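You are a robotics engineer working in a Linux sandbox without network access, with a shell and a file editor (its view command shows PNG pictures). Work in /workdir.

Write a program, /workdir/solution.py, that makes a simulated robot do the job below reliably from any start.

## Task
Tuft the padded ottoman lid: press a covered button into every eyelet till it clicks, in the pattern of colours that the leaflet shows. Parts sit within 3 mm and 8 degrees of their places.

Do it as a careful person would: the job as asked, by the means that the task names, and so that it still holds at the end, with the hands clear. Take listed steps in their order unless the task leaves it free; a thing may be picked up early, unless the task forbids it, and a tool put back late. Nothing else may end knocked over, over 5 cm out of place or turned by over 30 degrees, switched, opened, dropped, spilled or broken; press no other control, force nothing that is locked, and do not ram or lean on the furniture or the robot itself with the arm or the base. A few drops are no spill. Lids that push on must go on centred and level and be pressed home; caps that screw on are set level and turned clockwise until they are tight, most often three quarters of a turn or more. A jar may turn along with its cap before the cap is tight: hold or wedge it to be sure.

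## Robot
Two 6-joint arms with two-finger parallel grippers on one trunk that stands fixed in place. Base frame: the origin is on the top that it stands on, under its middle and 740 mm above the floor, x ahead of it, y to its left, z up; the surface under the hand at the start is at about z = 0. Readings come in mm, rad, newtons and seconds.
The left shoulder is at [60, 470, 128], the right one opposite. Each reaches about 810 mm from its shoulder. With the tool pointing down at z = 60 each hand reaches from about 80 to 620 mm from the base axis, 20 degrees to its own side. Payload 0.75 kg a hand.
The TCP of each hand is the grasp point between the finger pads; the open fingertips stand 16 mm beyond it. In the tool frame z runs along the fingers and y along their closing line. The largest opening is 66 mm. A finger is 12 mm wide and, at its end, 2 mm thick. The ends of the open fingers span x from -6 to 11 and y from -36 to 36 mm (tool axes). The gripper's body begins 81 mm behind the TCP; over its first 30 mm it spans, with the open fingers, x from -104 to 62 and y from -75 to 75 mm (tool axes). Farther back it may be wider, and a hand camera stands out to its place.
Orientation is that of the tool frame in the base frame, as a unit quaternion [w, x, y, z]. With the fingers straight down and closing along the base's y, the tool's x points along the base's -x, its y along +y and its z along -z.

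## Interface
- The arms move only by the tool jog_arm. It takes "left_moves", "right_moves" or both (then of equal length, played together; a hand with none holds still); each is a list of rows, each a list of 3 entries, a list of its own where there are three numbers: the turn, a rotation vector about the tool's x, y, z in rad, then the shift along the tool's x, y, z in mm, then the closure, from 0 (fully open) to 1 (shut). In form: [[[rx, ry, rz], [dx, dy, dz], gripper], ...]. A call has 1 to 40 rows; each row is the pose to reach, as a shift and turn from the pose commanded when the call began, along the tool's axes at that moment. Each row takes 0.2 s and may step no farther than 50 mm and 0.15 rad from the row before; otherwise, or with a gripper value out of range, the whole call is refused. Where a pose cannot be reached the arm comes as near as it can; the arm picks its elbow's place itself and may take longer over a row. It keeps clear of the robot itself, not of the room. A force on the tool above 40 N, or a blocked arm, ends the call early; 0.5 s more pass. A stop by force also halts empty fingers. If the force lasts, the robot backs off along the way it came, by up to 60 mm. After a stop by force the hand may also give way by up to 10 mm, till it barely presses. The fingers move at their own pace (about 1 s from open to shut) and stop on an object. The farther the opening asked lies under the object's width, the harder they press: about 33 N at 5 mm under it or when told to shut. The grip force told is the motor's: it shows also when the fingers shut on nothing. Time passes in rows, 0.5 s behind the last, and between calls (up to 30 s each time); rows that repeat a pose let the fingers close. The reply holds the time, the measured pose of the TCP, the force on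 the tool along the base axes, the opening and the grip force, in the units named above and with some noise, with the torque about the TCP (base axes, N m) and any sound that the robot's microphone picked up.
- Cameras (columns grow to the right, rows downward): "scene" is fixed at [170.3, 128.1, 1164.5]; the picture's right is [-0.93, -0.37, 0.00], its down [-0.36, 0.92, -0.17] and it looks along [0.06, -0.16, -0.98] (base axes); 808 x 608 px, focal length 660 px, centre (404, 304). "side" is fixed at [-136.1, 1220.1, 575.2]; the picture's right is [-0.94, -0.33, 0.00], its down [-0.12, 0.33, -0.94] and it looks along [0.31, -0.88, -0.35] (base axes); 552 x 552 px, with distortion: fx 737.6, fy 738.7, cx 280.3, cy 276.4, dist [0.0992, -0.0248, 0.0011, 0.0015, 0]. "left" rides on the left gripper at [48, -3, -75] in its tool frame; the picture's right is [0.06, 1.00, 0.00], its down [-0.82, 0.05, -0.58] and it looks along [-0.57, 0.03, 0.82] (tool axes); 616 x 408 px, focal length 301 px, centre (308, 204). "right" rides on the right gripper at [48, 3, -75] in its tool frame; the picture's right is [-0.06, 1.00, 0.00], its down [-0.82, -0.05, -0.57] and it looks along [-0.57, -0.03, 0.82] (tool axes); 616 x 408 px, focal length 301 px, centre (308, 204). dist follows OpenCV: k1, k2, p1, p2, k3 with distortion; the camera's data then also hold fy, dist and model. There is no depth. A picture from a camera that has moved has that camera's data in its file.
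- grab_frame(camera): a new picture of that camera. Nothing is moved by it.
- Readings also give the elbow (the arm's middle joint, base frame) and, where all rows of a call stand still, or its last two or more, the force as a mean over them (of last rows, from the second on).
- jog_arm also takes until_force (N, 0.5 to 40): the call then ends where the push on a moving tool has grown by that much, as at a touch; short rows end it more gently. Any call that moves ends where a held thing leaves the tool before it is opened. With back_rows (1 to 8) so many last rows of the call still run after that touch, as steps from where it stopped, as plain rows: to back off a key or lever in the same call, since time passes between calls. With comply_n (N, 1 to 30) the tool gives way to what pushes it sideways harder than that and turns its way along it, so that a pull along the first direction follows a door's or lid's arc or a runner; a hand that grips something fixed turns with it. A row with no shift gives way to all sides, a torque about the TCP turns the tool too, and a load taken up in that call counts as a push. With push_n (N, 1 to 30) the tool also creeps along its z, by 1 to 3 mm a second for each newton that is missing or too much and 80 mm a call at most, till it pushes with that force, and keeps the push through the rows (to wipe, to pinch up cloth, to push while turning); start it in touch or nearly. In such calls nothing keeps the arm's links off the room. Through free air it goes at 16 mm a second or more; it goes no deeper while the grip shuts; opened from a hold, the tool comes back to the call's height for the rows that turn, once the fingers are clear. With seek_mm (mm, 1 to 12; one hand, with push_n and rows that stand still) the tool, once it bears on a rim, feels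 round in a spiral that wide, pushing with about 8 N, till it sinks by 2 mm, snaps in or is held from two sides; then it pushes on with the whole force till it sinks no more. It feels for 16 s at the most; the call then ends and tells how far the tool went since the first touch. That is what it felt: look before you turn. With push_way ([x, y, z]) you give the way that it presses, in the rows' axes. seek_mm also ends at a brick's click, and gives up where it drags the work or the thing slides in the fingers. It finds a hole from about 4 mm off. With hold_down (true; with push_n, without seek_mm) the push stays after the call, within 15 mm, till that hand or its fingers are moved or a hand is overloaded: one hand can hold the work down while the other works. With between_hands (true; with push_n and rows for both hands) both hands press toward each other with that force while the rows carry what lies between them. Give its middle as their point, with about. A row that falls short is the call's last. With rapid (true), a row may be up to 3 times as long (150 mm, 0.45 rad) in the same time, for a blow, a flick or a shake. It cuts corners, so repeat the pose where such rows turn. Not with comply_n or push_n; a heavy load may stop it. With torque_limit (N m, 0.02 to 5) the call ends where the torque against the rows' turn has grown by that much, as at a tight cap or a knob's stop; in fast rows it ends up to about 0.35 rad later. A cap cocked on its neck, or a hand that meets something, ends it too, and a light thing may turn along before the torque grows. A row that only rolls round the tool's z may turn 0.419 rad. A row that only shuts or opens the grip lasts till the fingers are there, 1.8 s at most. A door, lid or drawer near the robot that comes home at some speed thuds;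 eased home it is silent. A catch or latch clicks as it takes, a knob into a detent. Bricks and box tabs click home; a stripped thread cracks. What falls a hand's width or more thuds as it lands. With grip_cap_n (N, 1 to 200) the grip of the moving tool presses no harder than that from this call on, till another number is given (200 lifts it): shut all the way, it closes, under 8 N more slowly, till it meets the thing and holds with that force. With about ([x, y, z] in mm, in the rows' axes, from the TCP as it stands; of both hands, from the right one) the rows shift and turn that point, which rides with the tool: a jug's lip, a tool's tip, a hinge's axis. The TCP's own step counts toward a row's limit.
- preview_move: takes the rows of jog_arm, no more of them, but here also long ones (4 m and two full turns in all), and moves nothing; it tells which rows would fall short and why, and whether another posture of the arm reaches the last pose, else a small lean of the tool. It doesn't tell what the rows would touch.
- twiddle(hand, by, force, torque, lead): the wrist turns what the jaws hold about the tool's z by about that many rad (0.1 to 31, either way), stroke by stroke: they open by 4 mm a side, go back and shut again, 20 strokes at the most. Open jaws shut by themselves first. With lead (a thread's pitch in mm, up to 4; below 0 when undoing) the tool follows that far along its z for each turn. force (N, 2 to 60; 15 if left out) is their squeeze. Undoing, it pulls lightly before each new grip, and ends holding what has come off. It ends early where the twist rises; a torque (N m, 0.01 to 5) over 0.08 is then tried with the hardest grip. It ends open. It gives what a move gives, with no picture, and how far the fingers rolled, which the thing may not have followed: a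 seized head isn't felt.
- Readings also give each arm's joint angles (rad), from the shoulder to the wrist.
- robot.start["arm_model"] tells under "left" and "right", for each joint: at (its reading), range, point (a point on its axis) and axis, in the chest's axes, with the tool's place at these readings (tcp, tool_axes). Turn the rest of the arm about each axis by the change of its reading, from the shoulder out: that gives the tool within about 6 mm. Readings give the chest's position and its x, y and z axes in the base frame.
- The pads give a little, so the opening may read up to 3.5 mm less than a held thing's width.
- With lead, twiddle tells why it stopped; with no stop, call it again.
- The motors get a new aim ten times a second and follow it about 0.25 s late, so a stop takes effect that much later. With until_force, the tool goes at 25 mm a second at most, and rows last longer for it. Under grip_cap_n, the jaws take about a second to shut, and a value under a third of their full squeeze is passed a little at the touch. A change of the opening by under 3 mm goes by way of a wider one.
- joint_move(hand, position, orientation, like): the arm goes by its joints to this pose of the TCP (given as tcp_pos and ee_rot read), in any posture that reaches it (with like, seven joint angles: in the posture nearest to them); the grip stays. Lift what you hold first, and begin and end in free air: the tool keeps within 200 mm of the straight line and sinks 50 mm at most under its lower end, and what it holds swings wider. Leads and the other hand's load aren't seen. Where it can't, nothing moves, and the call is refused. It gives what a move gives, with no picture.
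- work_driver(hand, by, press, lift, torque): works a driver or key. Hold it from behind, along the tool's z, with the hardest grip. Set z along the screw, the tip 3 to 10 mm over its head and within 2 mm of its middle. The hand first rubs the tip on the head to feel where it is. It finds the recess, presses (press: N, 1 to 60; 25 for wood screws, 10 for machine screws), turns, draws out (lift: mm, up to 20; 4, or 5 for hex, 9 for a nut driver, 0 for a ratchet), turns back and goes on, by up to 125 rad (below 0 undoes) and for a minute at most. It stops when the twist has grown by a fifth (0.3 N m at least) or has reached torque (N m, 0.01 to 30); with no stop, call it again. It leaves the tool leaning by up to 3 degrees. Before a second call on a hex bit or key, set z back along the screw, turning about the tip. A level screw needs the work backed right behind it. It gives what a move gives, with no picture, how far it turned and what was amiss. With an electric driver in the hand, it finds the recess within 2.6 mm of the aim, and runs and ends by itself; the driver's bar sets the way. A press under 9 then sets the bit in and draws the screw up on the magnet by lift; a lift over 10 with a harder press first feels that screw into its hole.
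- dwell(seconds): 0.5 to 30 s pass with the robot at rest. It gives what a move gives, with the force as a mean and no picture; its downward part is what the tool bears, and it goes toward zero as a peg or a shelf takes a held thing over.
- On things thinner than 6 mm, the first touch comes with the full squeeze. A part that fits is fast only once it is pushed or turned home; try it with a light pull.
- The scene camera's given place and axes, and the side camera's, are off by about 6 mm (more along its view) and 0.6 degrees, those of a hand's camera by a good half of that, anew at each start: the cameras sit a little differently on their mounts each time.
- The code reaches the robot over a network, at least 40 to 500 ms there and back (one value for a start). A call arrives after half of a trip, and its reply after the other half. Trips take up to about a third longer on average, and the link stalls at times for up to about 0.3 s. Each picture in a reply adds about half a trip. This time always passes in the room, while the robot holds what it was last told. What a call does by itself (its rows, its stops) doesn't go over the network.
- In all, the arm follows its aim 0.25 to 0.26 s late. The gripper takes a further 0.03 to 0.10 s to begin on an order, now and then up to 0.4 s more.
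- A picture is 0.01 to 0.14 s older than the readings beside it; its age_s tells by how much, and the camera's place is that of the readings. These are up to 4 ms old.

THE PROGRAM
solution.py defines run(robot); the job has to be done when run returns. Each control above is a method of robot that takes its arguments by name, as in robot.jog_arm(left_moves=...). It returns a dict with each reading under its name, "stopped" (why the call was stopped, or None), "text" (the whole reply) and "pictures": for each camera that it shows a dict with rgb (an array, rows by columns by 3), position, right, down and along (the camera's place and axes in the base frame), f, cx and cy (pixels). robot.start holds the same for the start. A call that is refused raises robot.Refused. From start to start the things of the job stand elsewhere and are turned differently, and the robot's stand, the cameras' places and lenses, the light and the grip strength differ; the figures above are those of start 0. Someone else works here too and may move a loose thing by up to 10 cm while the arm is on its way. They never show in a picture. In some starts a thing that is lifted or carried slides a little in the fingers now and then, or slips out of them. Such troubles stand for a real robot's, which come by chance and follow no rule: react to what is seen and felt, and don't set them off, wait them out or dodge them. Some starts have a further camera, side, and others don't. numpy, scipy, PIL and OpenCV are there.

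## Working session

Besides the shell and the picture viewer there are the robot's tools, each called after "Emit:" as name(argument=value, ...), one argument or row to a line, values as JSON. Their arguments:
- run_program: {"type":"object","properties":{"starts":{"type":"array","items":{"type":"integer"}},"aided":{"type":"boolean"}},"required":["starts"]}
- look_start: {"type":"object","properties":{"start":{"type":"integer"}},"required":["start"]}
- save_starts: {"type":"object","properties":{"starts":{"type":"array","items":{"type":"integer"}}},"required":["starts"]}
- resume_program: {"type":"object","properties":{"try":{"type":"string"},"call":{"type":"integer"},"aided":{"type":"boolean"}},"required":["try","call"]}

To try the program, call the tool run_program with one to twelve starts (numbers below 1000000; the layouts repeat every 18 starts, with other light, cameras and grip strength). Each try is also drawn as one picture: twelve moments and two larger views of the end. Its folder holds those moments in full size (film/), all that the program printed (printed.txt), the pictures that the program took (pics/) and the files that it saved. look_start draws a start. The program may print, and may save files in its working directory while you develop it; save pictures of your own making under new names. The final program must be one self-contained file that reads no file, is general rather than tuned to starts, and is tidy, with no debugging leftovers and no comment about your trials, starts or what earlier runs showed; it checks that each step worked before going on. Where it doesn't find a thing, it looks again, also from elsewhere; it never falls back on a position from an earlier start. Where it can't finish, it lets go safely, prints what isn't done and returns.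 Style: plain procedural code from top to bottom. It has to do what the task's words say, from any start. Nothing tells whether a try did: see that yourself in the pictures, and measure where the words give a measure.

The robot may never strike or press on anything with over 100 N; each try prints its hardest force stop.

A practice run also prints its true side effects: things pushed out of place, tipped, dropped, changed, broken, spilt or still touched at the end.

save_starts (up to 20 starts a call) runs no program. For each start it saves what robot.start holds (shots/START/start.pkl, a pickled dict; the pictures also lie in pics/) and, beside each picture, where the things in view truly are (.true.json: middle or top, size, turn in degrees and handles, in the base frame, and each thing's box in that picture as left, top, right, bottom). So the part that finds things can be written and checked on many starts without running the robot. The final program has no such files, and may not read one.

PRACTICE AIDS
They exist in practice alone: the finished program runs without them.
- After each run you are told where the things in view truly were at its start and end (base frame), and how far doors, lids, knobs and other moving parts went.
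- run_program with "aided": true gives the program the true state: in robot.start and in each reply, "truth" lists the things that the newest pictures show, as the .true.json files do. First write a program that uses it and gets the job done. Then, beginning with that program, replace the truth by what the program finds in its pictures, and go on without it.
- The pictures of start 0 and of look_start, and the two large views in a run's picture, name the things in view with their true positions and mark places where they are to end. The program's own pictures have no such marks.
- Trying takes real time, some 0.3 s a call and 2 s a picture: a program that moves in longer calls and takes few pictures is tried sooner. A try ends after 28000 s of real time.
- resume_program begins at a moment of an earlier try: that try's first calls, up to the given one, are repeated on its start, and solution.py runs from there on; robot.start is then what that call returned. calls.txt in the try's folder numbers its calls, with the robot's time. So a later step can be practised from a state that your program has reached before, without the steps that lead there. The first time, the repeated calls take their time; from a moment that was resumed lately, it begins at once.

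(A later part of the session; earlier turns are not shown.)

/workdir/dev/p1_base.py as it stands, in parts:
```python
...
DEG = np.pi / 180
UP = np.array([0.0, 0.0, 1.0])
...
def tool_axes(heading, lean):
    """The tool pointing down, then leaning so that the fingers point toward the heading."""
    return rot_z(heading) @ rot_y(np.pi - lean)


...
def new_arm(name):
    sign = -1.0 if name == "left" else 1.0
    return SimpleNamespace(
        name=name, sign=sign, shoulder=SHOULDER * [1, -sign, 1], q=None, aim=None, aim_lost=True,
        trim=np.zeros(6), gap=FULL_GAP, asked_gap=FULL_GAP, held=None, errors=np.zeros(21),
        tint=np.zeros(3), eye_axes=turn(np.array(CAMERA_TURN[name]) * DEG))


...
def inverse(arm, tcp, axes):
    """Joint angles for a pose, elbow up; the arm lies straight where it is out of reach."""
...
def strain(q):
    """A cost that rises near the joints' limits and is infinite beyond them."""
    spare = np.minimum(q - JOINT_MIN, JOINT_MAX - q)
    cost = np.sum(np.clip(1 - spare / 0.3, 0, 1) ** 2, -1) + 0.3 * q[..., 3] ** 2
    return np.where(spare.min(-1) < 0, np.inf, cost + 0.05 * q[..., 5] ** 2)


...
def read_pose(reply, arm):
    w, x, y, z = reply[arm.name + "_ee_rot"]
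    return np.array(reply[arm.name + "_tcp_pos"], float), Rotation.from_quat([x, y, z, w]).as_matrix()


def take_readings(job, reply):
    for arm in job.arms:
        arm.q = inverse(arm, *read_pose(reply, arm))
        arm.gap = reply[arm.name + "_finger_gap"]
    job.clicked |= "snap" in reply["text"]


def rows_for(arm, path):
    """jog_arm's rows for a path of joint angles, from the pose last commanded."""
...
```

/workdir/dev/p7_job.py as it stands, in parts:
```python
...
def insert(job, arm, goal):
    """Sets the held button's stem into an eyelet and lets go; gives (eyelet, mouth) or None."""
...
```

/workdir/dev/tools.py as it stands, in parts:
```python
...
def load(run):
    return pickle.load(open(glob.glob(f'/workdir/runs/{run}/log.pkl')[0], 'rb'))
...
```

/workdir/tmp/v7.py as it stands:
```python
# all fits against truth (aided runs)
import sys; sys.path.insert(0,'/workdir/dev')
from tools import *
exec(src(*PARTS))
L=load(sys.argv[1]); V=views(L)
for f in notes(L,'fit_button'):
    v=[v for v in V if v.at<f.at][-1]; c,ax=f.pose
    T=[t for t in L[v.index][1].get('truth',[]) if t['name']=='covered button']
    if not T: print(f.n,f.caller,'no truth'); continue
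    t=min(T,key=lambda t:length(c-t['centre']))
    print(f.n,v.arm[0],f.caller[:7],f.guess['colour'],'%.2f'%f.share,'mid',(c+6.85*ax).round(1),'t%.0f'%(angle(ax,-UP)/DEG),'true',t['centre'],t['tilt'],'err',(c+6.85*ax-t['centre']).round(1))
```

```bash
cd /workdir && python3 - <<'E'
import sys; sys.path.insert(0,'dev')
from tools import *
L=load('011_start1')
for n,d in L[:400]:
    if n=='grab_frame' and 'right' in d['pictures'] and d['n']>150:
        print(d['n']); 
        for t in d['truth']: print(t)
        break
print(L[0][1]['arm_model'])
for n,d in L:
    if n=='jog_arm' and 'body' in d['text']: print(d['n'], d['text'][:900]); print()
E
cat runs/011_start1/printed.txt | head -40; python3 tmp/v7.py 011_start1
```

```text
157
{'name': 'padded ottoman lid', 'centre': [332.0, -62.0, 25.0], 'size': [424.0, 234.0, 50.0], 'yaw': -90.0, 'tilt': 0, 'foot_top_z': [0.0, 50.0]}
{'name': 'covered button', 'centre': [332.0, 98.0, 39.0], 'size': [26.0, 26.0, 30.0], 'yaw': 73.0, 'tilt': 0, 'foot_top_z': [24.0, 54.0]}
{'name': 'covered button', 'centre': [47.0, -149.0, 15.0], 'size': [26.0, 26.0, 30.0], 'yaw': -9.0, 'tilt': 0, 'foot_top_z': [0.0, 30.0]}
{'name': 'covered button', 'centre': [332.0, -62.0, 39.0], 'size': [26.0, 26.0, 30.0], 'yaw': 132.0, 'tilt': 0, 'foot_top_z': [24.0, 54.0]}
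{'name': 'covered button', 'centre': [210.0, 347.0, 15.0], 'size': [26.0, 26.0, 30.0], 'yaw': 71.0, 'tilt': 0, 'foot_top_z': [0.0, 30.0]}
{'name': 'covered button', 'centre': [331.0, -222.0, 39.0], 'size': [26.0, 26.0, 30.0], 'yaw': -164.0, 'tilt': 0, 'foot_top_z': [24.0, 54.0]}
{'name': 'covered button', 'centre': [519.0, 280.0, 15.0], 'size': [26.0, 26.0, 30.0], 'yaw': 10.0, 'tilt': 0, 'foot_top_z': [0.0, 30.0]}
{'name': 'covered button', 'centre': [358.0, 380.0, 15.0], 'size': [26.0, 26.0, 30.0], 'yaw': -19.0, 'tilt': 0, 'foot_top_z': [0.0, 30.0]}
{'name': 'covered button', 'centre': [154.0, -383.0, 15.0], 'size': [26.0, 26.0, 30.0], 'yaw': 76.0, 'tilt': 0, 'foot_top_z': [0.0, 30.0]}
{'name': 'covered button', 'centre': [200.0, -463.0, 15.0], 'size': [26.0, 26.0, 30.0], 'yaw': -73.0, 'tilt': 0, 'foot_top_z': [0.0, 30.0]}
{'name': 'covered button', 'centre': [93.0, 92.0, 12.0], 'size': [26.0, 26.0, 30.0], 'yaw': -83.0, 'tilt': 180, 'foot_top_z': [-3.0, 27.0]}
{'name': 'covered button', 'centre': [214.0, -344.0, 15.0], 'size': [26.0, 26.0, 30.0], 'yaw': -103.0, 'tilt': 0, 'foot_top_z': [0.0, 30.0]}
{'name': 'covered button', 'centre': [355.0, -466.0, 15.0], 'size': [26.0, 26.0, 30.0], 'yaw': -18.0, 'tilt': 0, 'foot_top_z': [0.0, 30.0]}
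{'name': 'covered button', 'centre': [165.0, 223.0, 15.0], 'size': [26.0, 26.0, 30.0], 'yaw': -3.0, 'tilt': 0, 'foot_top_z': [0.0, 30.0]}
{'name': 'painted drawer', 'centre': [293.0, 648.0, 85.0], 'size': [320.0, 112.0, 169.0], 'yaw': -88.0, 'tilt': 0, 'foot_top_z': [0.0, 169.0]}
{'name': 'button block', 'centre': [345.0, 255.0, 11.0], 'size': [100.0, 215.0, 22.0], 'yaw': -90.0, 'tilt': 0, 'foot_top_z': [0.0, 22.0]}
{'left': {'at': [0.94789, 0.50999, 0.0, 0.85224, 0.00297, 1.79699, 0.94195], 'range': [[-3.05433, 3.05433], [-1.81514, 1.22173], [0.0, 0.0], [0.03491, 3.10669], [-3.05433, 3.05433], [-1.8326, 2.19911], [-3.05433, 3.05433]], 'point': [[60.0, 470.0, -48.0], [60.0, 470.0, 0.0], [60.0, 470.0, 0.0], [175.7, 308.9, 232.8], [289.9, 149.9, 274.2], [347.0, 70.5, 294.9], [345.6, 71.8, 190.2]], 'axis': [[0.0, 0.0, -1.0], [0.8122, 0.5834, 0.0], [0.0, 0.0, 0.0], [0.8122, 0.5834, 0.0], [-0.5707, 0.7946, -0.2071], [0.8125, 0.5829, -0.0028], [0.0126, -0.0127, 0.9998]], 'slides': [False, False, False, False, False, False, False], 'tcp': [344.5, 73.0, 95.2], 'tool_axes': [[-0.9999, 0.0057, 0.0119], [0.0058, 0.9999, 0.0127], [-0.0118, 0.0127, -0.9998]]}, 'right': {'at': [-0.00052, -0.06859, 0.0, 1.67604, -0.00227, 1.54881, -0.00332], 'range': [[-3.05433, 3.05433], [-1.81514, 1.22173], [0.0, 0.0], [0.03491, 3.10669], [-3.05433, 3.05433], [-1.8326, 2.19911], [-3.05433, 3.05433]], 'point': [[60.0, -470.0, -48.0], [60.0, -470.0, 0.0], [60.0, -470.0, 0.0], [98.9, -470.0, 303.4], [298.7, -470.1, 296.1], [398.6, -470.2, 292.4], [397.1, -470.4, 187.7]], 'axis': [[0.0, 0.0, 1.0], [0.0006, 1.0, 0.0], [0.0, 0.0, 0.0], [0.0006, 1.0, 0.0], [0.9993, -0.0006, -0.0367], [0.0005, 1.0, -0.0023], [-0.0148, -0.0023, -0.9999]], 'slides': [False, False, False, False, False, False, False], 'tcp': [395.8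, -470.7, 92.7], 'tool_axes': [[-0.9999, -0.002, 0.014], [-0.002, 1.0, -0.0023], [-0.014, -0.0023, -0.9999]]}}
232 time_s: 604.3
left_tcp_pos: [168.4, 696.9, 331.9]
left_ee_rot: [-0.002, -0.532, 0.847, -0.001]
left_wrist_force: [0.3, -0.5, 0.1]
left_moment: [0.0, 0.01, 0.04]
left_finger_gap: 40.4
left_gripper_force: 0.2
left_joint angles: [-1.124, -0.295, 0.0, 1.529, 0.0, 1.915, -0.003]
left_elbow: [50.3, 442.5, 430.2]
right_tcp_pos: [206.8, -471.8, 59.1]
right_ee_rot: [-0.059, 0.888, -0.424, -0.165]
right_wrist_force: [-0.4, -0.6, 3.7]
right_moment: [0.08, 0.15, -0.01]
right_finger_gap: 46.2
right_gripper_force: 0.0
right_joint angles: [-0.253, -0.307, 0.0, 2.545, 0.188, 1.216, -2.599]
right_elbow: [28.2, -459.8, 432.5]
right hand out of reach, approached as far as the arm can: row 5 (row 5: the arm would meet the robot's body; short by 7.0 mm and 0.017 rad)
right joints allow a turn about the tool's z of: [0.524, -0.349]
chest position: [0.0, 0.1, 128.1]
chest axes: [[1.0, 0.0, 0.0], [0.0, 1.0, 0.0

243 time_s: 631.1
left_tcp_pos: [168.4, 696.9, 331.9]
left_ee_rot: [-0.002, -0.532, 0.847, -0.001]
left_wrist_force: [0.4, 0.6, 0.0]
left_moment: [0.01, -0.03, 0.01]
left_finger_gap: 40.4
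left_gripper_force: 0.0
left_joint angles: [-1.124, -0.295, 0.0, 1.529, 0.0, 1.915, -0.003]
left_elbow: [50.3, 442.5, 430.2]
right_tcp_pos: [207.4, -455.5, 61.8]
right_ee_rot: [0.111, 0.87, 0.458, -0.145]
right_wrist_force: [1.2, 0.3, 2.5]
right_moment: [-0.06, 0.11, -0.04]
right_finger_gap: 46.1
right_gripper_force: 0.1
right_joint angles: [0.422, -0.34, 0.0, 2.564, -0.255, 1.21, 2.717]
right_elbow: [18.5, -488.1, 434.4]
right hand out of reach, approached as far as the arm can: row 4 (row 4: the arm would meet the robot's body; short by 4.0 mm and 0.0 rad)
right joints allow a turn about the tool's z of: [0.349, 0.0]
chest position: [0.0, 0.1, 128.1]
chest axes: [[1.0, 0.0, 0.0], [0.0, 1.0, 0.0], [0.0, 0.

250 time_s: 652.5
left_tcp_pos: [168.4, 696.9, 331.9]
left_ee_rot: [-0.002, -0.532, 0.847, -0.001]
left_wrist_force: [-0.3, 0.1, 0.1]
left_moment: [-0.02, 0.0, 0.04]
left_finger_gap: 40.4
left_gripper_force: 0.0
left_joint angles: [-1.124, -0.295, 0.0, 1.529, 0.0, 1.915, -0.003]
left_elbow: [50.3, 442.5, 430.2]
right_tcp_pos: [169.2, -378.3, 96.4]
right_ee_rot: [0.06, 0.932, -0.318, -0.16]
right_wrist_force: [-0.2, 0.1, 2.7]
right_moment: [-0.14, 0.15, 0.06]
right_finger_gap: 45.8
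right_gripper_force: 0.1
right_joint angles: [0.487, -0.408, 0.0, 2.473, 0.152, 1.388, -2.047]
right_elbow: [4.7, -499.8, 427.8]
right hand out of reach, approached as far as the arm can: row 23 (row 23: the arm would meet the robot's body; short by 8.0 mm and 0.122 rad)
right joints allow a turn about the tool's z of: [2.269, -0.873]
chest position: [0.0, 0.1, 128.1]
chest axes: [[1.0, 0.0, 0.0], [0.0, 1.0, 0.0], 

257 time_s: 673.3
left_tcp_pos: [168.4, 696.9, 331.9]
left_ee_rot: [-0.002, -0.532, 0.847, -0.001]
left_wrist_force: [0.6, -0.2, 0.2]
left_moment: [-0.02, 0.0, 0.01]
left_finger_gap: 40.4
left_gripper_force: 0.0
left_joint angles: [-1.124, -0.295, 0.0, 1.529, 0.0, 1.915, -0.003]
left_elbow: [50.3, 442.5, 430.2]
right_tcp_pos: [165.0, -367.5, 91.2]
right_ee_rot: [0.039, 0.373, 0.905, -0.2]
right_wrist_force: [0.2, -0.5, 2.4]
right_moment: [-0.1, 0.14, -0.07]
right_finger_gap: 45.8
right_gripper_force: 0.1
right_joint angles: [0.981, -0.321, 0.0, 2.443, -0.155, 1.403, 1.819]
right_elbow: [40.3, -501.2, 433.9]
right hand out of reach, approached as far as the arm can: row 16 (row 16: the arm would meet the robot's body; short by 4.0 mm and 0.157 rad)
right joints allow a turn about the tool's z of: [1.222, -4.887]
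chest position: [0.0, 0.1, 128.1]
chest axes: [[1.0, 0.0, 0.0], [0.0, 1.0, 0.0], 

371 time_s: 961.4
left_tcp_pos: [169.4, 694.2, 336.4]
left_ee_rot: [0.002, -0.534, 0.846, 0.001]
left_wrist_force: [-0.2, 0.6, -0.1]
left_moment: [-0.04, 0.03, -0.01]
left_finger_gap: 66.2
left_gripper_force: 0.1
left_joint angles: [-1.115, -0.304, 0.0, 1.518, 0.0, 1.922, 0.009]
left_elbow: [44.2, 442.2, 431.5]
right_tcp_pos: [170.3, -375.8, 88.2]
right_ee_rot: [0.157, 0.94, -0.213, -0.215]
right_wrist_force: [0.5, -0.3, 2.3]
right_moment: [-0.08, 0.02, 0.03]
right_finger_gap: 46.0
right_gripper_force: 0.1
right_joint angles: [0.583, -0.194, 0.0, 2.384, 0.091, 1.482, -2.147]
right_elbow: [58.2, -469.6, 431.7]
right hand out of reach, approached as far as the arm can: row 2 (row 2: the arm would meet the robot's body; short by 4.0 mm and 0.122 rad)
right joints allow a turn about the tool's z of: [0.175, -0.873]
chest position: [0.0, 0.1, 128.1]
chest axes: [[1.0, 0.0, 0.0], [0.0, 1.0, 0.0], 

378 time_s: 979.6
left_tcp_pos: [169.4, 694.2, 336.3]
left_ee_rot: [0.002, -0.534, 0.846, 0.001]
left_wrist_force: [-0.7, 0.3, -0.2]
left_moment: [-0.02, -0.02, -0.02]
left_finger_gap: 66.2
left_gripper_force: 0.0
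left_joint angles: [-1.115, -0.304, 0.0, 1.518, 0.0, 1.922, 0.009]
left_elbow: [44.2, 442.2, 431.5]
right_tcp_pos: [162.8, -380.0, 72.9]
right_ee_rot: [-0.147, -0.206, 0.966, -0.043]
right_wrist_force: [4.0, 2.0, -0.3]
right_moment: [-0.07, 0.07, 0.02]
right_finger_gap: 46.2
right_gripper_force: 0.1
right_joint angles: [0.649, -0.374, 0.0, 2.529, 0.051, 1.292, 0.208]
right_elbow: [17.2, -500.8, 427.5]
right hand out of reach, approached as far as the arm can: row 4 (row 4: the arm would meet the robot's body; short by 8.0 mm and 0.017 rad)
right joints allow a turn about the tool's z of: [0.0, -0.698]
chest position: [0.0, 0.1, 128.1]
chest axes: [[1.0, 0.0, 0.0], [0.0, 1.0, 0.0], 

789 time_s: 2022.6
left_tcp_pos: [170.1, 697.5, 332.5]
left_ee_rot: [-0.003, -0.531, 0.848, 0.003]
left_wrist_force: [-0.2, 1.2, -0.4]
left_moment: [-0.01, 0.0, 0.02]
left_finger_gap: 0.0
left_gripper_force: 16.2
left_joint angles: [-1.115, -0.293, 0.0, 1.525, -0.007, 1.911, 0.0]
left_elbow: [45.3, 443.2, 429.5]
right_tcp_pos: [171.4, -371.6, 87.9]
right_ee_rot: [0.171, 0.841, -0.506, -0.084]
right_wrist_force: [0.0, 1.2, 0.7]
right_moment: [0.06, -0.1, 0.02]
right_finger_gap: 46.5
right_gripper_force: 0.0
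right_joint angles: [0.674, -0.298, 0.0, 2.429, 0.037, 1.393, -1.4]
right_elbow: [34.7, -490.4, 431.4]
right hand out of reach, approached as far as the arm can: row 15 (row 15: the arm would meet the robot's body; short by 2.0 mm and 0.157 rad)
right joints allow a turn about the tool's z of: [4.363, -1.571]
chest position: [0.0, 0.1, 128.1]
chest axes: [[1.0, 0.0, 0.0], [0.0, 1.0, 0.0], 

797 time_s: 2045.9
left_tcp_pos: [170.1, 697.5, 332.5]
left_ee_rot: [-0.003, -0.531, 0.848, 0.003]
left_wrist_force: [0.1, 0.6, -0.2]
left_moment: [0.02, -0.01, 0.0]
left_finger_gap: 0.0
left_gripper_force: 16.1
left_joint angles: [-1.115, -0.293, 0.0, 1.525, -0.007, 1.911, 0.0]
left_elbow: [45.3, 443.2, 429.5]
right_tcp_pos: [157.6, -373.5, 91.6]
right_ee_rot: [0.124, 0.945, -0.268, -0.143]
right_wrist_force: [3.3, 2.6, 0.2]
right_moment: [-0.18, 0.05, 0.07]
right_finger_gap: 46.0
right_gripper_force: 0.0
right_joint angles: [0.66, -0.36, 0.0, 2.464, 0.082, 1.408, -1.958]
right_elbow: [21.0, -498.5, 430.7]
right hand out of reach, approached as far as the arm can: row 18 (row 18: the arm would meet the robot's body; short by 5.0 mm and 0.07 rad)
right joints allow a turn about the tool's z of: [4.887, -1.047]
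chest position: [0.0, 0.1, 128.1]
chest axes: [[1.0, 0.0, 0.0], [0.0, 1.0, 0.0], [

804 time_s: 2065.4
left_tcp_pos: [170.1, 697.5, 332.5]
left_ee_rot: [-0.003, -0.531, 0.848, 0.003]
left_wrist_force: [0.0, -0.5, 0.9]
left_moment: [0.02, 0.01, -0.01]
left_finger_gap: 0.0
left_gripper_force: 16.8
left_joint angles: [-1.115, -0.293, 0.0, 1.525, -0.007, 1.911, 0.0]
left_elbow: [45.3, 443.2, 429.5]
right_tcp_pos: [157.9, -377.7, 76.6]
right_ee_rot: [-0.048, -0.566, 0.822, -0.046]
right_wrist_force: [2.1, 3.6, 1.4]
right_moment: [-0.11, 0.15, -0.07]
right_finger_gap: 46.3
right_gripper_force: 0.0
right_joint angles: [0.857, -0.559, 0.0, 2.613, -0.072, 1.206, -0.321]
right_elbow: [-11.9, -553.6, 413.8]
right hand out of reach, approached as far as the arm can: row 7 (row 7: the arm would meet the robot's body; short by 3.0 mm and 0.035 rad)
right joints allow a turn about the tool's z of: [0.698, 0.0]
chest position: [0.0, 0.1, 128.1]
chest axes: [[1.0, 0.0, 0.0], [0.0, 1.0, 0.0]

811 time_s: 2084.1
left_tcp_pos: [170.1, 697.5, 332.5]
left_ee_rot: [-0.003, -0.531, 0.848, 0.003]
left_wrist_force: [0.2, 0.7, 0.6]
left_moment: [0.01, 0.03, 0.01]
left_finger_gap: 0.0
left_gripper_force: 16.7
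left_joint angles: [-1.115, -0.293, 0.0, 1.525, -0.007, 1.911, 0.0]
left_elbow: [45.3, 443.2, 429.5]
right_tcp_pos: [168.7, -383.6, 89.5]
right_ee_rot: [0.174, 0.715, -0.65, -0.188]
right_wrist_force: [0.1, -0.3, -4.1]
right_moment: [0.12, -0.13, -0.03]
right_finger_gap: 34.8
right_gripper_force: 0.2
right_joint angles: [0.398, -0.267, 0.0, 2.442, 0.19, 1.456, -1.339]
right_elbow: [39.1, -479.3, 434.0]
right joints allow a turn about the tool's z of: [4.363, -1.571]
chest position: [0.0, 0.1, 128.1]
chest axes: [[1.0, 0.0, 0.0], [0.0, 1.0, 0.0], [0.0, 0.0, 1.0]]
stops so far: 5, the hardest at 49 N
stopped in row 15 (right hand): the arm was blocked (arm near the robot's body); the co

818 time_s: 2105.7
left_tcp_pos: [170.1, 697.5, 332.5]
left_ee_rot: [-0.003, -0.531, 0.848, 0.003]
left_wrist_force: [0.2, -0.6, 0.3]
left_moment: [0.0, -0.03, 0.01]
left_finger_gap: 0.0
left_gripper_force: 16.8
left_joint angles: [-1.115, -0.293, 0.0, 1.525, -0.007, 1.911, 0.0]
left_elbow: [45.3, 443.2, 429.5]
right_tcp_pos: [159.8, -367.0, 97.1]
right_ee_rot: [0.135, 0.45, 0.863, -0.184]
right_wrist_force: [0.8, -0.1, 2.0]
right_moment: [-0.09, 0.12, -0.08]
right_finger_gap: 34.9
right_gripper_force: 0.0
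right_joint angles: [1.145, -0.354, 0.0, 2.464, -0.248, 1.429, 2.19]
right_elbow: [39.9, -512.9, 431.1]
right hand out of reach, approached as far as the arm can: row 23 (row 23: the arm would meet the robot's body; short by 10.0 mm and 0.14 rad)
right joints allow a turn about the tool's z of: [0.873, -5.236]
chest position: [0.0, 0.1, 128.1]
chest axes: [[1.0, 0.0, 0.0], [0.0, 1.0, 0.0],

824 time_s: 2120.0
left_tcp_pos: [170.1, 697.5, 332.5]
left_ee_rot: [-0.003, -0.531, 0.848, 0.003]
left_wrist_force: [-0.2, 0.0, 0.3]
left_moment: [-0.02, 0.05, 0.01]
left_finger_gap: 0.0
left_gripper_force: 16.5
left_joint angles: [-1.115, -0.293, 0.0, 1.525, -0.007, 1.911, 0.0]
left_elbow: [45.3, 443.2, 429.5]
right_tcp_pos: [184.3, -389.7, 94.9]
right_ee_rot: [-0.166, 0.124, 0.978, -0.007]
right_wrist_force: [4.7, 1.4, 1.4]
right_moment: [-0.02, 0.19, 0.0]
right_finger_gap: 35.0
right_gripper_force: 0.0
right_joint angles: [0.375, -0.389, 0.0, 2.464, 0.15, 1.372, 0.572]
right_elbow: [8.1, -492.5, 428.5]
right hand out of reach, approached as far as the arm can: row 4 (row 4: the arm would meet the robot's body; short by 20.0 mm and 0.105 rad)
right joints allow a turn about the tool's z of: [2.443, -3.491]
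chest position: [0.0, 0.1, 128.1]
chest axes: [[1.0, 0.0, 0.0], [0.0, 1.0, 0.0], [0

Not done: no button is pressed home for blue at eyelet 11.
t 2124 real 3175 turns 45 fails [' 106  262 find_mouth None', ' 111  282 find_mouth None', ' 142  356 find_mouth None', ' 147  375 hover None', ' 167  430 find_mouth None', ' 170  437 hover None', ' 180  471 travel False', ' 192  497 hover None', ' 215  558 find_mouth None', ' 217  564 hover None', ' 232  604 line_up False [ 5.9 -5.1  7.2]', ' 233  606 pick False right [ 1.  0. 12.]']
49 r inspect red 1.00 mid [ 134.2 -298.5   13.2] t0 true [134.0, -299.0, 15.0] 0 err [ 0.2  0.5 -1.8]
51 r pick red 0.99 mid [ 132.7 -297.7   13.3] t1 true [134.0, -299.0, 15.0] 0 err [-1.3  1.3 -1.7]
57 r measure red 0.96 mid [ 330.4 -225.5   73.8] t1 true [331.0, -224.0, 74.0] 1 err [-0.6 -1.5 -0.2]
62 r press red 0.97 mid [ 331.4 -221.9   38.7] t1 true [331.0, -221.0, 41.0] 0 err [ 0.4 -0.9 -2.3]
73 l inspect red 0.99 mid [135.2 298.1  11.7] t0 true [134.0, 299.0, 15.0] 0 err [ 1.2 -0.9 -3.3]
75 l pick red 0.97 mid [133.1 296.9   9.9] t0 true [134.0, 299.0, 15.0] 0 err [-0.9 -2.1 -5.1]
81 l measure red 0.94 mid [332.9  99.4  72.3] t1 true [333.0, 102.0, 73.0] 1 err [-0.1 -2.6 -0.7]
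86 l press red 1.00 mid [333.1  95.5  39.7] t1 true [333.0, 98.0, 41.0] 0 err [ 0.1 -2.5 -1.3]
96 l inspect red 1.00 mid [378.6 188.1  10.9] t0 true [378.0, 189.0, 15.0] 0 err [ 0.6 -0.9 -4.1]
99 l pick red 0.95 mid [380.  189.6  15.1] t0 true [378.0, 189.0, 15.0] 0 err [2.  0.6 0.1]
106 l measure red 0.97 mid [331.1 -64.9  69.4] t1 true [328.0, -62.0, 70.0] 1 err [ 3.1 -2.9 -0.6]
111 l measure red 0.99 mid [333.4 -62.5  67.6] t1 true [333.0, -60.0, 69.0] 1 err [ 0.4 -2.5 -1.4]
117 l measure red 0.97 mid [330.1 -59.4  65.4] t5 true [329.0, -57.0, 66.0] 7 err [ 1.1 -2.4 -0.6]
119 l measure red 0.97 mid [333.2 -63.5  70.6] t1 true [331.0, -60.0, 71.0] 3 err [ 2.2 -3.5 -0.4]
125 l press red 1.00 mid [333.8 -65.1  38.1] t1 true [332.0, -62.0, 41.0] 0 err [ 1.8 -3.1 -2.9]
134 l inspect blue 0.96 mid [279.6 377.8  12.5] t0 true [280.0, 379.0, 15.0] 0 err [-0.4 -1.2 -2.5]
136 l pick blue 1.00 mid [282.9 378.5  12.4] t1 true [280.0, 379.0, 15.0] 0 err [ 2.9 -0.5 -2.6]
142 l measure blue 0.86 mid [272.2 -20.8  70.2] t1 true [271.0, -19.0, 70.0] 1 err [ 1.2 -1.8  0.2]
147 l measure blue 0.99 mid [395.3 -21.1  69.4] t10 true [394.0, -19.0, 69.0] 10 err [ 1.3 -2.1  0.4]
149 l measure blue 0.97 mid [ 89.6 126.9  38.8] t56 true [89.0, 128.0, 42.0] 57 err [ 0.6 -1.1 -3.2]
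157 r inspect blue 0.89 mid [94.2 89.4 -4.2] t34 true [93.0, 92.0, 12.0] 180 err [  1.2  -2.6 -16.2]
159 r pick blue 0.68 mid [96.2 92.4  0.7] t24 true [93.0, 92.0, 12.0] 180 err [  3.2   0.4 -11.3]
165 r measure blue 0.84 mid [397.6 -24.   74.6] t42 true [392.0, -31.0, 86.0] 144 err [  5.6   7.  -11.4]
167 r measure blue 0.85 mid [ 274.1 -103.2   72. ] t3 true [274.0, -103.0, 87.0] 168 err [  0.1  -0.2 -15. ]
173 r measure blue 0.89 mid [ 532.7 -414.2   40.9] t71 true [539.0, -423.0, 48.0] 132 err [-6.3  8.8 -7.1]
182 r inspect blue 0.87 mid [ 535.4 -408.6    0.5] t51 true [532.0, -408.0, 12.0] 180 err [  3.4  -0.6 -11.5]
185 r pick blue 0.81 mid [ 531.5 -409.8   -1.6] t28 true [532.0, -408.0, 12.0] 180 err [ -0.5  -1.8 -13.6]
192 r measure blue 0.95 mid [393.1 -27.5  87.4] t50 true [381.0, -28.0, 95.0] 130 err [12.1  0.5 -7.6]
194 r measure blue 0.93 mid [ 532.1 -415.6   47.8] t63 true [539.0, -424.0, 54.0] 125 err [-6.9  8.4 -6.2]
203 r inspect blue 0.86 mid [ 537.  -405.6   -2.3] t50 true [534.0, -406.0, 12.0] 180 err [  3.    0.4 -14.3]
206 r pick blue 0.86 mid [ 534.2 -407.6   -1.5] t34 true [534.0, -406.0, 12.0] 180 err [  0.2  -1.6 -13.5]
213 r measure blue 0.75 mid [ 390.  -102.2   76.4] t29 true [376.0, -104.0, 90.0] 131 err [ 14.    1.8 -13.6]
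215 r measure blue 0.79 mid [ 272.4 -103.4   78.1] t8 true [268.0, -104.0, 91.0] 159 err [  4.4   0.6 -12.9]
220 r measure blue 0.83 mid [ 530.6 -414.    38.9] t55 true [535.0, -424.0, 44.0] 107 err [-4.4 10.  -5.1]
228 r inspect blue 1.00 mid [ 198.7 -463.1   13.2] t0 true [200.0, -463.0, 15.0] 0 err [-1.3 -0.1 -1.8]
231 r pick blue 1.00 mid [ 196.5 -461.5   12.7] t2 true [200.0, -463.0, 15.0] 0 err [-3.5  1.5 -2.3]
239 r inspect blue 0.94 mid [ 198.6 -462.5   10.5] t1 true [200.0, -463.0, 15.0] 0 err [-1.4  0.5 -4.5]
242 r pick blue 1.00 mid [ 197.4 -464.    13.9] t1 true [200.0, -463.0, 15.0] 0 err [-2.6 -1.  -1.1]
249 r inspect blue 1.00 mid [ 153.7 -382.2   12.2] t0 true [154.0, -383.0, 15.0] 0 err [-0.3  0.8 -2.8]
256 r inspect blue 0.97 mid [ 153.6 -382.5   10.9] t0 true [154.0, -383.0, 15.0] 0 err [-0.4  0.5 -4.1]
262 r inspect blue 0.97 mid [ 173.4 -316.5   -5.8] t1 true [174.0, -316.0, 12.0] 180 err [ -0.6  -0.5 -17.8]
264 r pick blue 0.96 mid [ 174.4 -317.9   -3.4] t1 true [174.0, -316.0, 12.0] 180 err [  0.4  -1.9 -15.4]
270 r measure blue 0.39 mid [ 276.6 -112.2   76.7] t21 true [270.0, -102.0, 95.0] 116 err [  6.6 -10.2 -18.3]
272 r measure blue 0.33 mid [135.  -74.2  42.8] t78 true [129.0, -58.0, 53.0] 105 err [  6.  -16.2 -10.2]
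280 l inspect blue 1.00 mid [121.2 -47.1   6.3] t58 true [120.0, -46.0, 10.0] 58 err [ 1.2 -1.1 -3.7]
283 r pick blue 1.00 mid [122.5 -47.1   9.3] t60 true [120.0, -46.0, 10.0] 58 err [ 2.5 -1.1 -0.7]
289 r measure blue 1.00 mid [392.4 -23.6  71.6] t2 true [389.0, -22.0, 71.0] 2 err [ 3.4 -1.6  0.6]
294 r press blue 0.99 mid [396.5 -23.8  40.3] t4 true [392.0, -22.0, 41.0] 0 err [ 4.5 -1.8 -0.7]
303 r inspect blue 0.98 mid [ 531.2 -427.8    8.4] t100 true [533.0, -427.0, 13.0] 97 err [-1.8 -0.8 -4.6]
305 r pick blue 0.93 mid [ 531.1 -428.9   10.9] t99 true [533.0, -427.0, 13.0] 97 err [-1.9 -1.9 -2.1]
311 r measure blue 0.92 mid [125.5 -81.7  41.3] t55 true [124.0, -82.0, 41.0] 52 err [1.5 0.3 0.3]
320 l inspect blue 0.98 mid [132.3 -84.8   6.1] t58 true [133.0, -82.0, 10.0] 58 err [-0.7 -2.8 -3.9]
324 r pick blue 1.00 mid [134.3 -81.7   9. ] t58 true [133.0, -82.0, 10.0] 58 err [ 1.3  0.3 -1. ]
330 r measure blue 1.00 mid [272.  -23.3  75.5] t1 true [269.0, -23.0, 75.0] 1 err [ 3.  -0.3  0.5]
336 r press blue 1.00 mid [275.3 -21.7  40.4] t2 true [272.0, -22.0, 41.0] 0 err [ 3.3  0.3 -0.6]
345 r inspect blue 1.00 mid [ 198.1 -463.3   12. ] t0 true [200.0, -463.0, 15.0] 0 err [-1.9 -0.3 -3. ]
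348 r pick blue 1.00 mid [ 196.6 -462.4   12.9] t1 true [200.0, -463.0, 15.0] 0 err [-3.4  0.6 -2.1]
354 r measure blue 1.00 mid [ 274.2 -105.5   72.5] t1 true [274.0, -105.0, 72.0] 1 err [ 0.2 -0.5  0.5]
359 r press blue 1.00 mid [ 271.8 -101.6   39.6] t2 true [271.0, -102.0, 41.0] 0 err [ 0.8  0.4 -1.4]
369 r inspect blue 1.00 mid [ 153.6 -382.2   11.9] t0 true [154.0, -383.0, 15.0] 0 err [-0.4  0.8 -3.1]
377 r inspect blue 1.00 mid [ 151.  -383.7    5.8] t2 true [154.0, -383.0, 15.0] 0 err [-3.  -0.7 -9.2]
383 l inspect white 1.00 mid [520.1 278.5  16.5] t1 true [519.0, 280.0, 15.0] 0 err [ 1.1 -1.5  1.5]
386 l pick white 0.97 mid [520.  277.2  17.9] t0 true [519.0, 280.0, 15.0] 0 err [ 1.  -2.8  2.9]
392 l measure white 0.49 mid [395.5  51.   73.2] t20 true [396.0, 58.0, 73.0] 1 err [-0.5 -7.   0.2]
394 l measure white 0.87 mid [126.6  71.5  45.5] t56 true [126.0, 73.0, 47.0] 56 err [ 0.6 -1.5 -1.5]
402 l inspect white 1.00 mid [358.  378.7  14.5] t0 true [358.0, 380.0, 15.0] 0 err [ 0.  -1.3 -0.5]
404 l pick white 0.85 mid [358.8 377.1  14.5] t1 true [358.0, 380.0, 15.0] 0 err [ 0.8 -2.9 -0.5]
410 l measure white 0.46 mid [275.5  52.8  78.7] t3 true [274.0, 54.0, 79.0] 6 err [ 1.5 -1.2 -0.3]
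412 l measure white 0.88 mid [ 91.3 153.8  43.2] t54 true [90.0, 155.0, 46.0] 56 err [ 1.3 -1.2 -2.8]
420 r inspect white 1.00 mid [ 353.2 -467.9   11.8] t0 true [355.0, -466.0, 15.0] 0 err [-1.8 -1.9 -3.2]
422 r pick white 0.93 mid [ 353.3 -466.9   13.2] t1 true [355.0, -466.0, 15.0] 0 err [-1.7 -0.9 -1.8]
429 r measure white 0.79 mid [ 270.8 -183.1   74. ] t1 true [271.0, -183.0, 74.0] 1 err [-0.2 -0.1  0. ]
434 r press white 0.86 mid [ 271.9 -181.5   39.1] t0 true [271.0, -182.0, 41.0] 0 err [ 0.9  0.5 -1.9]
444 r inspect white 0.92 mid [ 94.7 153.7  11.6] t59 true [92.0, 153.0, 10.0] 58 err [2.7 0.7 1.6]
448 l pick white 0.96 mid [ 93.4 152.2   9. ] t58 true [92.0, 153.0, 10.0] 58 err [ 1.4 -0.8 -1. ]
455 l measure white 0.89 mid [ 89.4 152.8  42.1] t55 true [88.0, 155.0, 44.0] 57 err [ 1.4 -2.2 -1.9]
462 l inspect white 1.00 mid [210.3 346.1  11. ] t1 true [210.0, 347.0, 15.0] 0 err [ 0.3 -0.9 -4. ]
464 l pick white 0.75 mid [209.6 344.4  11.3] t1 true [210.0, 347.0, 15.0] 0 err [-0.4 -2.6 -3.7]
470 l measure white 0.76 mid [276.3  58.2  77.5] t0 true [276.0, 60.0, 78.0] 1 err [ 0.3 -1.8 -0.5]
475 l press white 0.79 mid [273.   56.3  39.1] t0 true [272.0, 59.0, 41.0] 0 err [ 1.  -2.7 -1.9]
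485 r inspect white 0.75 mid [132.5  64.2  13.1] t93 true [132.0, 64.0, 13.0] 97 err [0.5 0.2 0.1]
490 r inspect white 0.98 mid [134.   64.5  13. ] t95 true [132.0, 64.0, 13.0] 97 err [2.  0.5 0. ]
493 r pick white 0.98 mid [134.8  64.2  14.2] t97 true [132.0, 64.0, 13.0] 97 err [2.8 0.2 1.2]
500 r measure white 0.80 mid [ 135.3 -137.6   41.4] t57 true [134.0, -139.0, 43.0] 61 err [ 1.3  1.4 -1.6]
509 r inspect white 0.91 mid [ 135.1 -138.8    9. ] t58 true [134.0, -140.0, 10.0] 59 err [ 1.1  1.2 -1. ]
511 r pick white 0.95 mid [ 134.6 -138.8    9.1] t59 true [134.0, -140.0, 10.0] 59 err [ 0.6  1.2 -0.9]
518 r measure white 0.32 mid [ 336.9 -134.4   81. ] t48 true [329.0, -144.0, 74.0] 5 err [7.9 9.6 7. ]
521 r measure white 0.88 mid [ 529.8 -416.9   37.8] t52 true [531.0, -413.0, 41.0] 56 err [-1.2 -3.9 -3.2]
528 r inspect white 0.97 mid [  48.8 -147.5   11.7] t1 true [47.0, -149.0, 15.0] 0 err [ 1.8  1.5 -3.3]
531 r pick white 1.00 mid [  47.7 -147.1   14.1] t1 true [47.0, -149.0, 15.0] 0 err [ 0.7  1.9 -0.9]
538 r measure white 0.81 mid [ 328.8 -143.6   74.4] t2 true [328.0, -142.0, 74.0] 3 err [ 0.8 -1.6  0.4]
543 r measure white 0.88 mid [ 121.  -101.6   39. ] t62 true [119.0, -103.0, 40.0] 62 err [ 2.   1.4 -1. ]
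551 r inspect white 0.91 mid [ 119.5 -103.     9.5] t59 true [118.0, -104.0, 10.0] 59 err [ 1.5  1.  -0.5]
553 r pick white 0.89 mid [ 119.4 -102.5    9.5] t59 true [118.0, -104.0, 10.0] 59 err [ 1.4  1.5 -0.5]
559 r measure white 0.79 mid [392.4  58.4  69.1] t4 true [389.0, 59.0, 69.0] 4 err [ 3.4 -0.6  0.1]
564 r measure white 0.78 mid [391.8  55.2  74.1] t4 true [388.0, 56.0, 73.0] 4 err [ 3.8 -0.8  1.1]
569 r measure white 0.81 mid [391.7  54.5  71.4] t12 true [389.0, 55.0, 70.0] 11 err [ 2.7 -0.5  1.4]
571 r measure white 0.83 mid [  84.9 -148.5   41.6] t55 true [84.0, -150.0, 41.0] 55 err [0.9 1.5 0.6]
578 r inspect white 0.92 mid [  84.1 -147.5    7.9] t58 true [83.0, -149.0, 10.0] 59 err [ 1.1  1.5 -2.1]
580 r pick white 0.92 mid [  84.1 -147.7    8.7] t58 true [83.0, -149.0, 10.0] 59 err [ 1.1  1.3 -1.3]
586 r measure white 0.87 mid [ 331.7 -142.3   74.8] t0 true [330.0, -141.0, 75.0] 1 err [ 1.7 -1.3 -0.2]
591 r press white 0.90 mid [ 333.8 -142.3   38.9] t3 true [331.0, -142.0, 41.0] 0 err [ 2.8 -0.3 -2.1]
601 l inspect white 1.00 mid [165.7 222.6  11.5] t1 true [165.0, 223.0, 15.0] 0 err [ 0.7 -0.4 -3.5]
603 l pick white 0.83 mid [164.6 220.   11. ] t2 true [165.0, 223.0, 15.0] 0 err [-0.4 -3.  -4. ]
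609 l measure white 0.72 mid [395.4  53.6  68.5] t22 true [394.0, 60.0, 69.0] 2 err [ 1.4 -6.4 -0.5]
611 l measure white 0.60 mid [435.6 401.1  39. ] t55 true [434.0, 406.0, 43.0] 35 err [ 1.6 -4.9 -4. ]
620 r inspect white 0.95 mid [ 92.4 143.4  12.7] t96 true [91.0, 141.0, 13.0] 97 err [ 1.4  2.4 -0.3]
624 l pick white 0.96 mid [ 94.3 141.    7.6] t98 true [91.0, 141.0, 13.0] 97 err [ 3.3 -0.  -5.4]
631 l measure white 0.78 mid [370.  399.4  42.6] t59 true [370.0, 402.0, 43.0] 56 err [ 0.  -2.6 -0.4]
638 l inspect white 0.95 mid [369.9 400.8   9.3] t57 true [370.0, 402.0, 10.0] 59 err [-0.1 -1.2 -0.7]
640 l pick white 0.99 mid [369.7 400.8   9.5] t57 true [370.0, 402.0, 10.0] 59 err [-0.3 -1.2 -0.5]
646 l measure white 0.84 mid [391.5  58.2  68.7] t3 true [391.0, 60.0, 67.0] 5 err [ 0.5 -1.8  1.7]
652 l press white 0.83 mid [393.7  54.9  40.9] t3 true [392.0, 58.0, 41.0] 0 err [ 1.7 -3.1 -0.1]
662 l inspect white 0.78 mid [437.3 394.1  10.6] t95 true [437.0, 395.0, 13.0] 97 err [ 0.3 -0.9 -2.4]
664 l pick white 0.93 mid [437.5 393.3  13.7] t94 true [437.0, 395.0, 13.0] 97 err [ 0.5 -1.7  0.7]
670 l measure white 0.96 mid [123.3  79.3  42.7] t60 true [122.0, 81.0, 45.0] 58 err [ 1.3 -1.7 -2.3]
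678 r inspect white 0.95 mid [122.4  82.5  11. ] t59 true [121.0, 82.0, 10.0] 58 err [1.4 0.5 1. ]
682 l pick white 0.98 mid [122.1  80.8   8.5] t58 true [121.0, 82.0, 10.0] 58 err [ 1.1 -1.2 -1.5]
689 l measure white 0.91 mid [333.5  17.7  70. ] t2 true [333.0, 19.0, 69.0] 2 err [ 0.5 -1.3  1. ]
694 l measure white 0.91 mid [332.8  15.5  72.1] t7 true [332.0, 18.0, 71.0] 9 err [ 0.8 -2.5  1.1]
699 l measure white 0.92 mid [334.7  18.4  72.3] t6 true [333.0, 21.0, 72.0] 8 err [ 1.7 -2.6  0.3]
705 l press white 0.83 mid [333.7  15.4  41. ] t2 true [332.0, 18.0, 41.0] 0 err [ 1.7 -2.6 -0. ]
714 r inspect white 0.85 mid [ 538.2 -417.3   11. ] t94 true [540.0, -415.0, 13.0] 97 err [-1.8 -2.3 -2. ]
720 r inspect white 0.91 mid [ 539.  -418.4    9.9] t101 true [540.0, -415.0, 13.0] 97 err [-1.  -3.4 -3.1]
727 r inspect white 1.00 mid [ 536.5 -417.3    9.4] t94 true [540.0, -415.0, 13.0] 97 err [-3.5 -2.3 -3.6]
730 r pick white 0.93 mid [ 538.7 -417.5   10.5] t93 true [540.0, -415.0, 13.0] 97 err [-1.3 -2.5 -2.5]
737 r measure white 0.68 mid [ 391.1 -181.    69.1] t19 true [390.0, -176.0, 69.0] 4 err [ 1.1 -5.   0.1]
740 r measure white 0.91 mid [ 134.1 -185.6   40.9] t37 true [133.0, -188.0, 42.0] 41 err [ 1.1  2.4 -1.1]
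749 r inspect white 0.87 mid [ 130.5 -176.1   12.6] t93 true [130.0, -178.0, 13.0] 97 err [ 0.5  1.9 -0.4]
751 r pick white 0.88 mid [ 130.5 -176.4   11.7] t91 true [130.0, -178.0, 13.0] 97 err [ 0.5  1.6 -1.3]
757 r measure white 0.75 mid [  95.7 -146.3   38.5] t58 true [96.0, -147.0, 41.0] 60 err [-0.3  0.7 -2.5]
766 r inspect white 0.84 mid [  96.4 -149.6    6.7] t55 true [97.0, -151.0, 10.0] 59 err [-0.6  1.4 -3.3]
768 r pick white 0.97 mid [  97.2 -150.7    7.9] t56 true [97.0, -151.0, 10.0] 59 err [ 0.2  0.3 -2.1]
775 r measure white 0.78 mid [ 389.1 -186.8   72.5] t4 true [389.0, -185.0, 72.0] 4 err [ 0.1 -1.8  0.5]
780 r press white 0.90 mid [ 393.3 -183.2   38.5] t3 true [391.0, -182.0, 41.0] 0 err [ 2.3 -1.2 -2.5]
788 r inspect blue 0.99 mid [ 153.1 -382.4   12. ] t0 true [154.0, -383.0, 15.0] 0 err [-0.9  0.6 -3. ]
796 r inspect blue 1.00 mid [ 153.4 -383.1   10.9] t1 true [154.0, -383.0, 15.0] 0 err [-0.6 -0.1 -4.1]
803 r inspect blue 1.00 mid [ 152.6 -382.6   12.2] t0 true [154.0, -383.0, 15.0] 0 err [-1.4  0.4 -2.8]
810 r inspect blue 0.97 mid [ 153.5 -382.2   10.3] t0 true [154.0, -383.0, 15.0] 0 err [-0.5  0.8 -4.7]
817 r inspect blue 0.99 mid [ 153.1 -382.4   12.7] t0 true [154.0, -383.0, 15.0] 0 err [-0.9  0.6 -2.3]
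823 r inspect blue 0.97 mid [ 151.3 -382.2    8.3] t3 true [154.0, -383.0, 15.0] 0 err [-2.7  0.8 -6.7]
```

```bash
cd /workdir && cp -r dev bak/dev_b && cp solution.py bak/solution_011.py && cat > tmp/probe.py <<'E'

import pickle, time
def run(robot):
    job = SimpleNamespace(robot=robot, arms=[new_arm("left"), new_arm("right")], clicked=False)
    take_readings(job, robot.start)
    for arm in job.arms:
        arm.aim = read_pose(robot.start, arm)
    rng = np.random.default_rng(0); out = []; t0 = time.time()
    n = 0
    while n < 260 and time.time() - t0 < 420:
        arm = job.arms[rng.random() < 0.7]
        b = -arm.sign * rng.uniform(-100, 30) * DEG
        way = np.array([np.cos(b), np.sin(b), 0])
        z = rng.choice([15, 32, 50, 72, 110, 160])
        heading = b + rng.uniform(-170, 170) * DEG; lean = rng.choice([0, 15, 23, 30, 38, -25]) * DEG
        axes = tool_axes(heading, lean)
        R = np.arange(270, 80, -6.0)
        tcp = arm.shoulder * [1, 1, 0] + R[:, None] * way + z * UP
        q = inverse(arm, tcp, axes[None].repeat(len(R), 0))
        ok = np.isfinite(strain(q))
        if not ok[:12].all(): continue
        q = q[:np.argmin(np.r_[ok, False])]
        path = list(np.linspace(arm.q, q[0], 9)[1:-1]) + list(q)
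        arm.asked_gap = rng.choice([46.0, 66.0, 25.0])
        rows = rows_for(arm, path)
        t = time.time()
        try:
            r = robot.preview_move(**{arm.name + "_moves": rows}); text = r["text"]
        except robot.Refused as e:
            text = 'REFUSED ' + str(e); r = {}
        out.append(dict(arm=arm.name, path=np.array(path), text=text, gap=arm.asked_gap, b=b, z=z, heading=heading - b, lean=lean, dt=time.time() - t, keys=list(r)))
        n += 1
    pickle.dump(out, open('probe.pkl', 'wb'))
    print(n, time.time() - t0)
    for o in out[:3]: print(o['keys'], o['text'][:500])
E
cat dev/p1_base.py tmp/probe.py | grep -v '^ *debug(' > solution.py
```

```text
(no output)
```

Emit:
run_program(
  starts=[1],
  aided=true,
)

```text
start 1: the program ran to its end; ended at 62 s after 260 calls; force stops 0; side effects: none; picture: runs/012_start1/film.png
truly, at the start (base frame, mm): padded ottoman lid middle [332.0, -62.0, 25.0], turned -90.0 degrees; covered button middle [134.0, 299.0, 15.0], turned 30.0 degrees; covered button middle [47.0, -149.0, 15.0], turned -9.0 degrees; covered button middle [378.0, 189.0, 15.0], turned -92.0 degrees; covered button middle [210.0, 347.0, 15.0], turned 71.0 degrees; covered button middle [134.0, -299.0, 15.0], turned -104.0 degrees; covered button middle [519.0, 280.0, 15.0], turned 10.0 degrees; covered button middle [358.0, 380.0, 15.0], turned -19.0 degrees; covered button middle [154.0, -383.0, 15.0], turned 76.0 degrees; covered button middle [200.0, -463.0, 15.0], turned -73.0 degrees; covered button middle [280.0, 379.0, 15.0], turned 157.0 degrees; covered button middle [214.0, -344.0, 15.0], turned -103.0 degrees; covered button middle [355.0, -466.0, 15.0], turned -18.0 degrees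; covered button middle [165.0, 223.0, 15.0], turned -3.0 degrees; button block middle [345.0, -355.0, 11.0], turned -90.0 degrees; leaflet middle [581.0, 20.0, 133.0], turned -88.0 degrees
truly, at the end (base frame, mm): padded ottoman lid middle [332.0, -62.0, 25.0], turned -90.0 degrees; covered button middle [134.0, 299.0, 15.0], turned 30.0 degrees; covered button middle [47.0, -149.0, 15.0], turned -9.0 degrees; covered button middle [378.0, 189.0, 15.0], turned -92.0 degrees; covered button middle [210.0, 347.0, 15.0], turned 71.0 degrees; covered button middle [134.0, -299.0, 15.0], turned -104.0 degrees; covered button middle [519.0, 280.0, 15.0], turned 10.0 degrees; covered button middle [358.0, 380.0, 15.0], turned -19.0 degrees; covered button middle [154.0, -383.0, 15.0], turned 76.0 degrees; covered button middle [200.0, -463.0, 15.0], turned -73.0 degrees; covered button middle [280.0, 379.0, 15.0], turned 157.0 degrees; covered button middle [214.0, -344.0, 15.0], turned -103.0 degrees; covered button middle [355.0, -466.0, 15.0], turned -18.0 degrees; covered button middle [165.0, 223.0, 15.0], turned -3.0 degrees; button block middle [345.0, -355.0, 11.0], turned -90.0 degrees; leaflet middle [581.0, 20.0, 133.0], turned -88.0 degrees
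260 196.75158882141113
['stopped', 'text', 'right hand would fall short', 'truth', 'pictures'] right hand would fall short: row 31, 32, 33, 34, 35, 36, 37, 38, 39 (row 31: the arm would meet the robot's body; short by 8.0 mm and 0.0 rad; no clear posture reaches the last pose from here)
['stopped', 'text', 'left hand would fall short', 'truth', 'pictures'] left hand would fall short: row 35, 36, 37, 38, 39 (row 35: the arm would meet the robot's body; short by 6.0 mm and 0.0 rad; no clear posture reaches the last pose from here)
['stopped', 'text', 'left hand would fall short', 'truth', 'pictures'] left hand would fall short: row 37, 38, 39 (row 37: the arm would meet the robot's body; short by 5.0 mm and 0.0 rad; no clear posture reaches the last pose from here)
```

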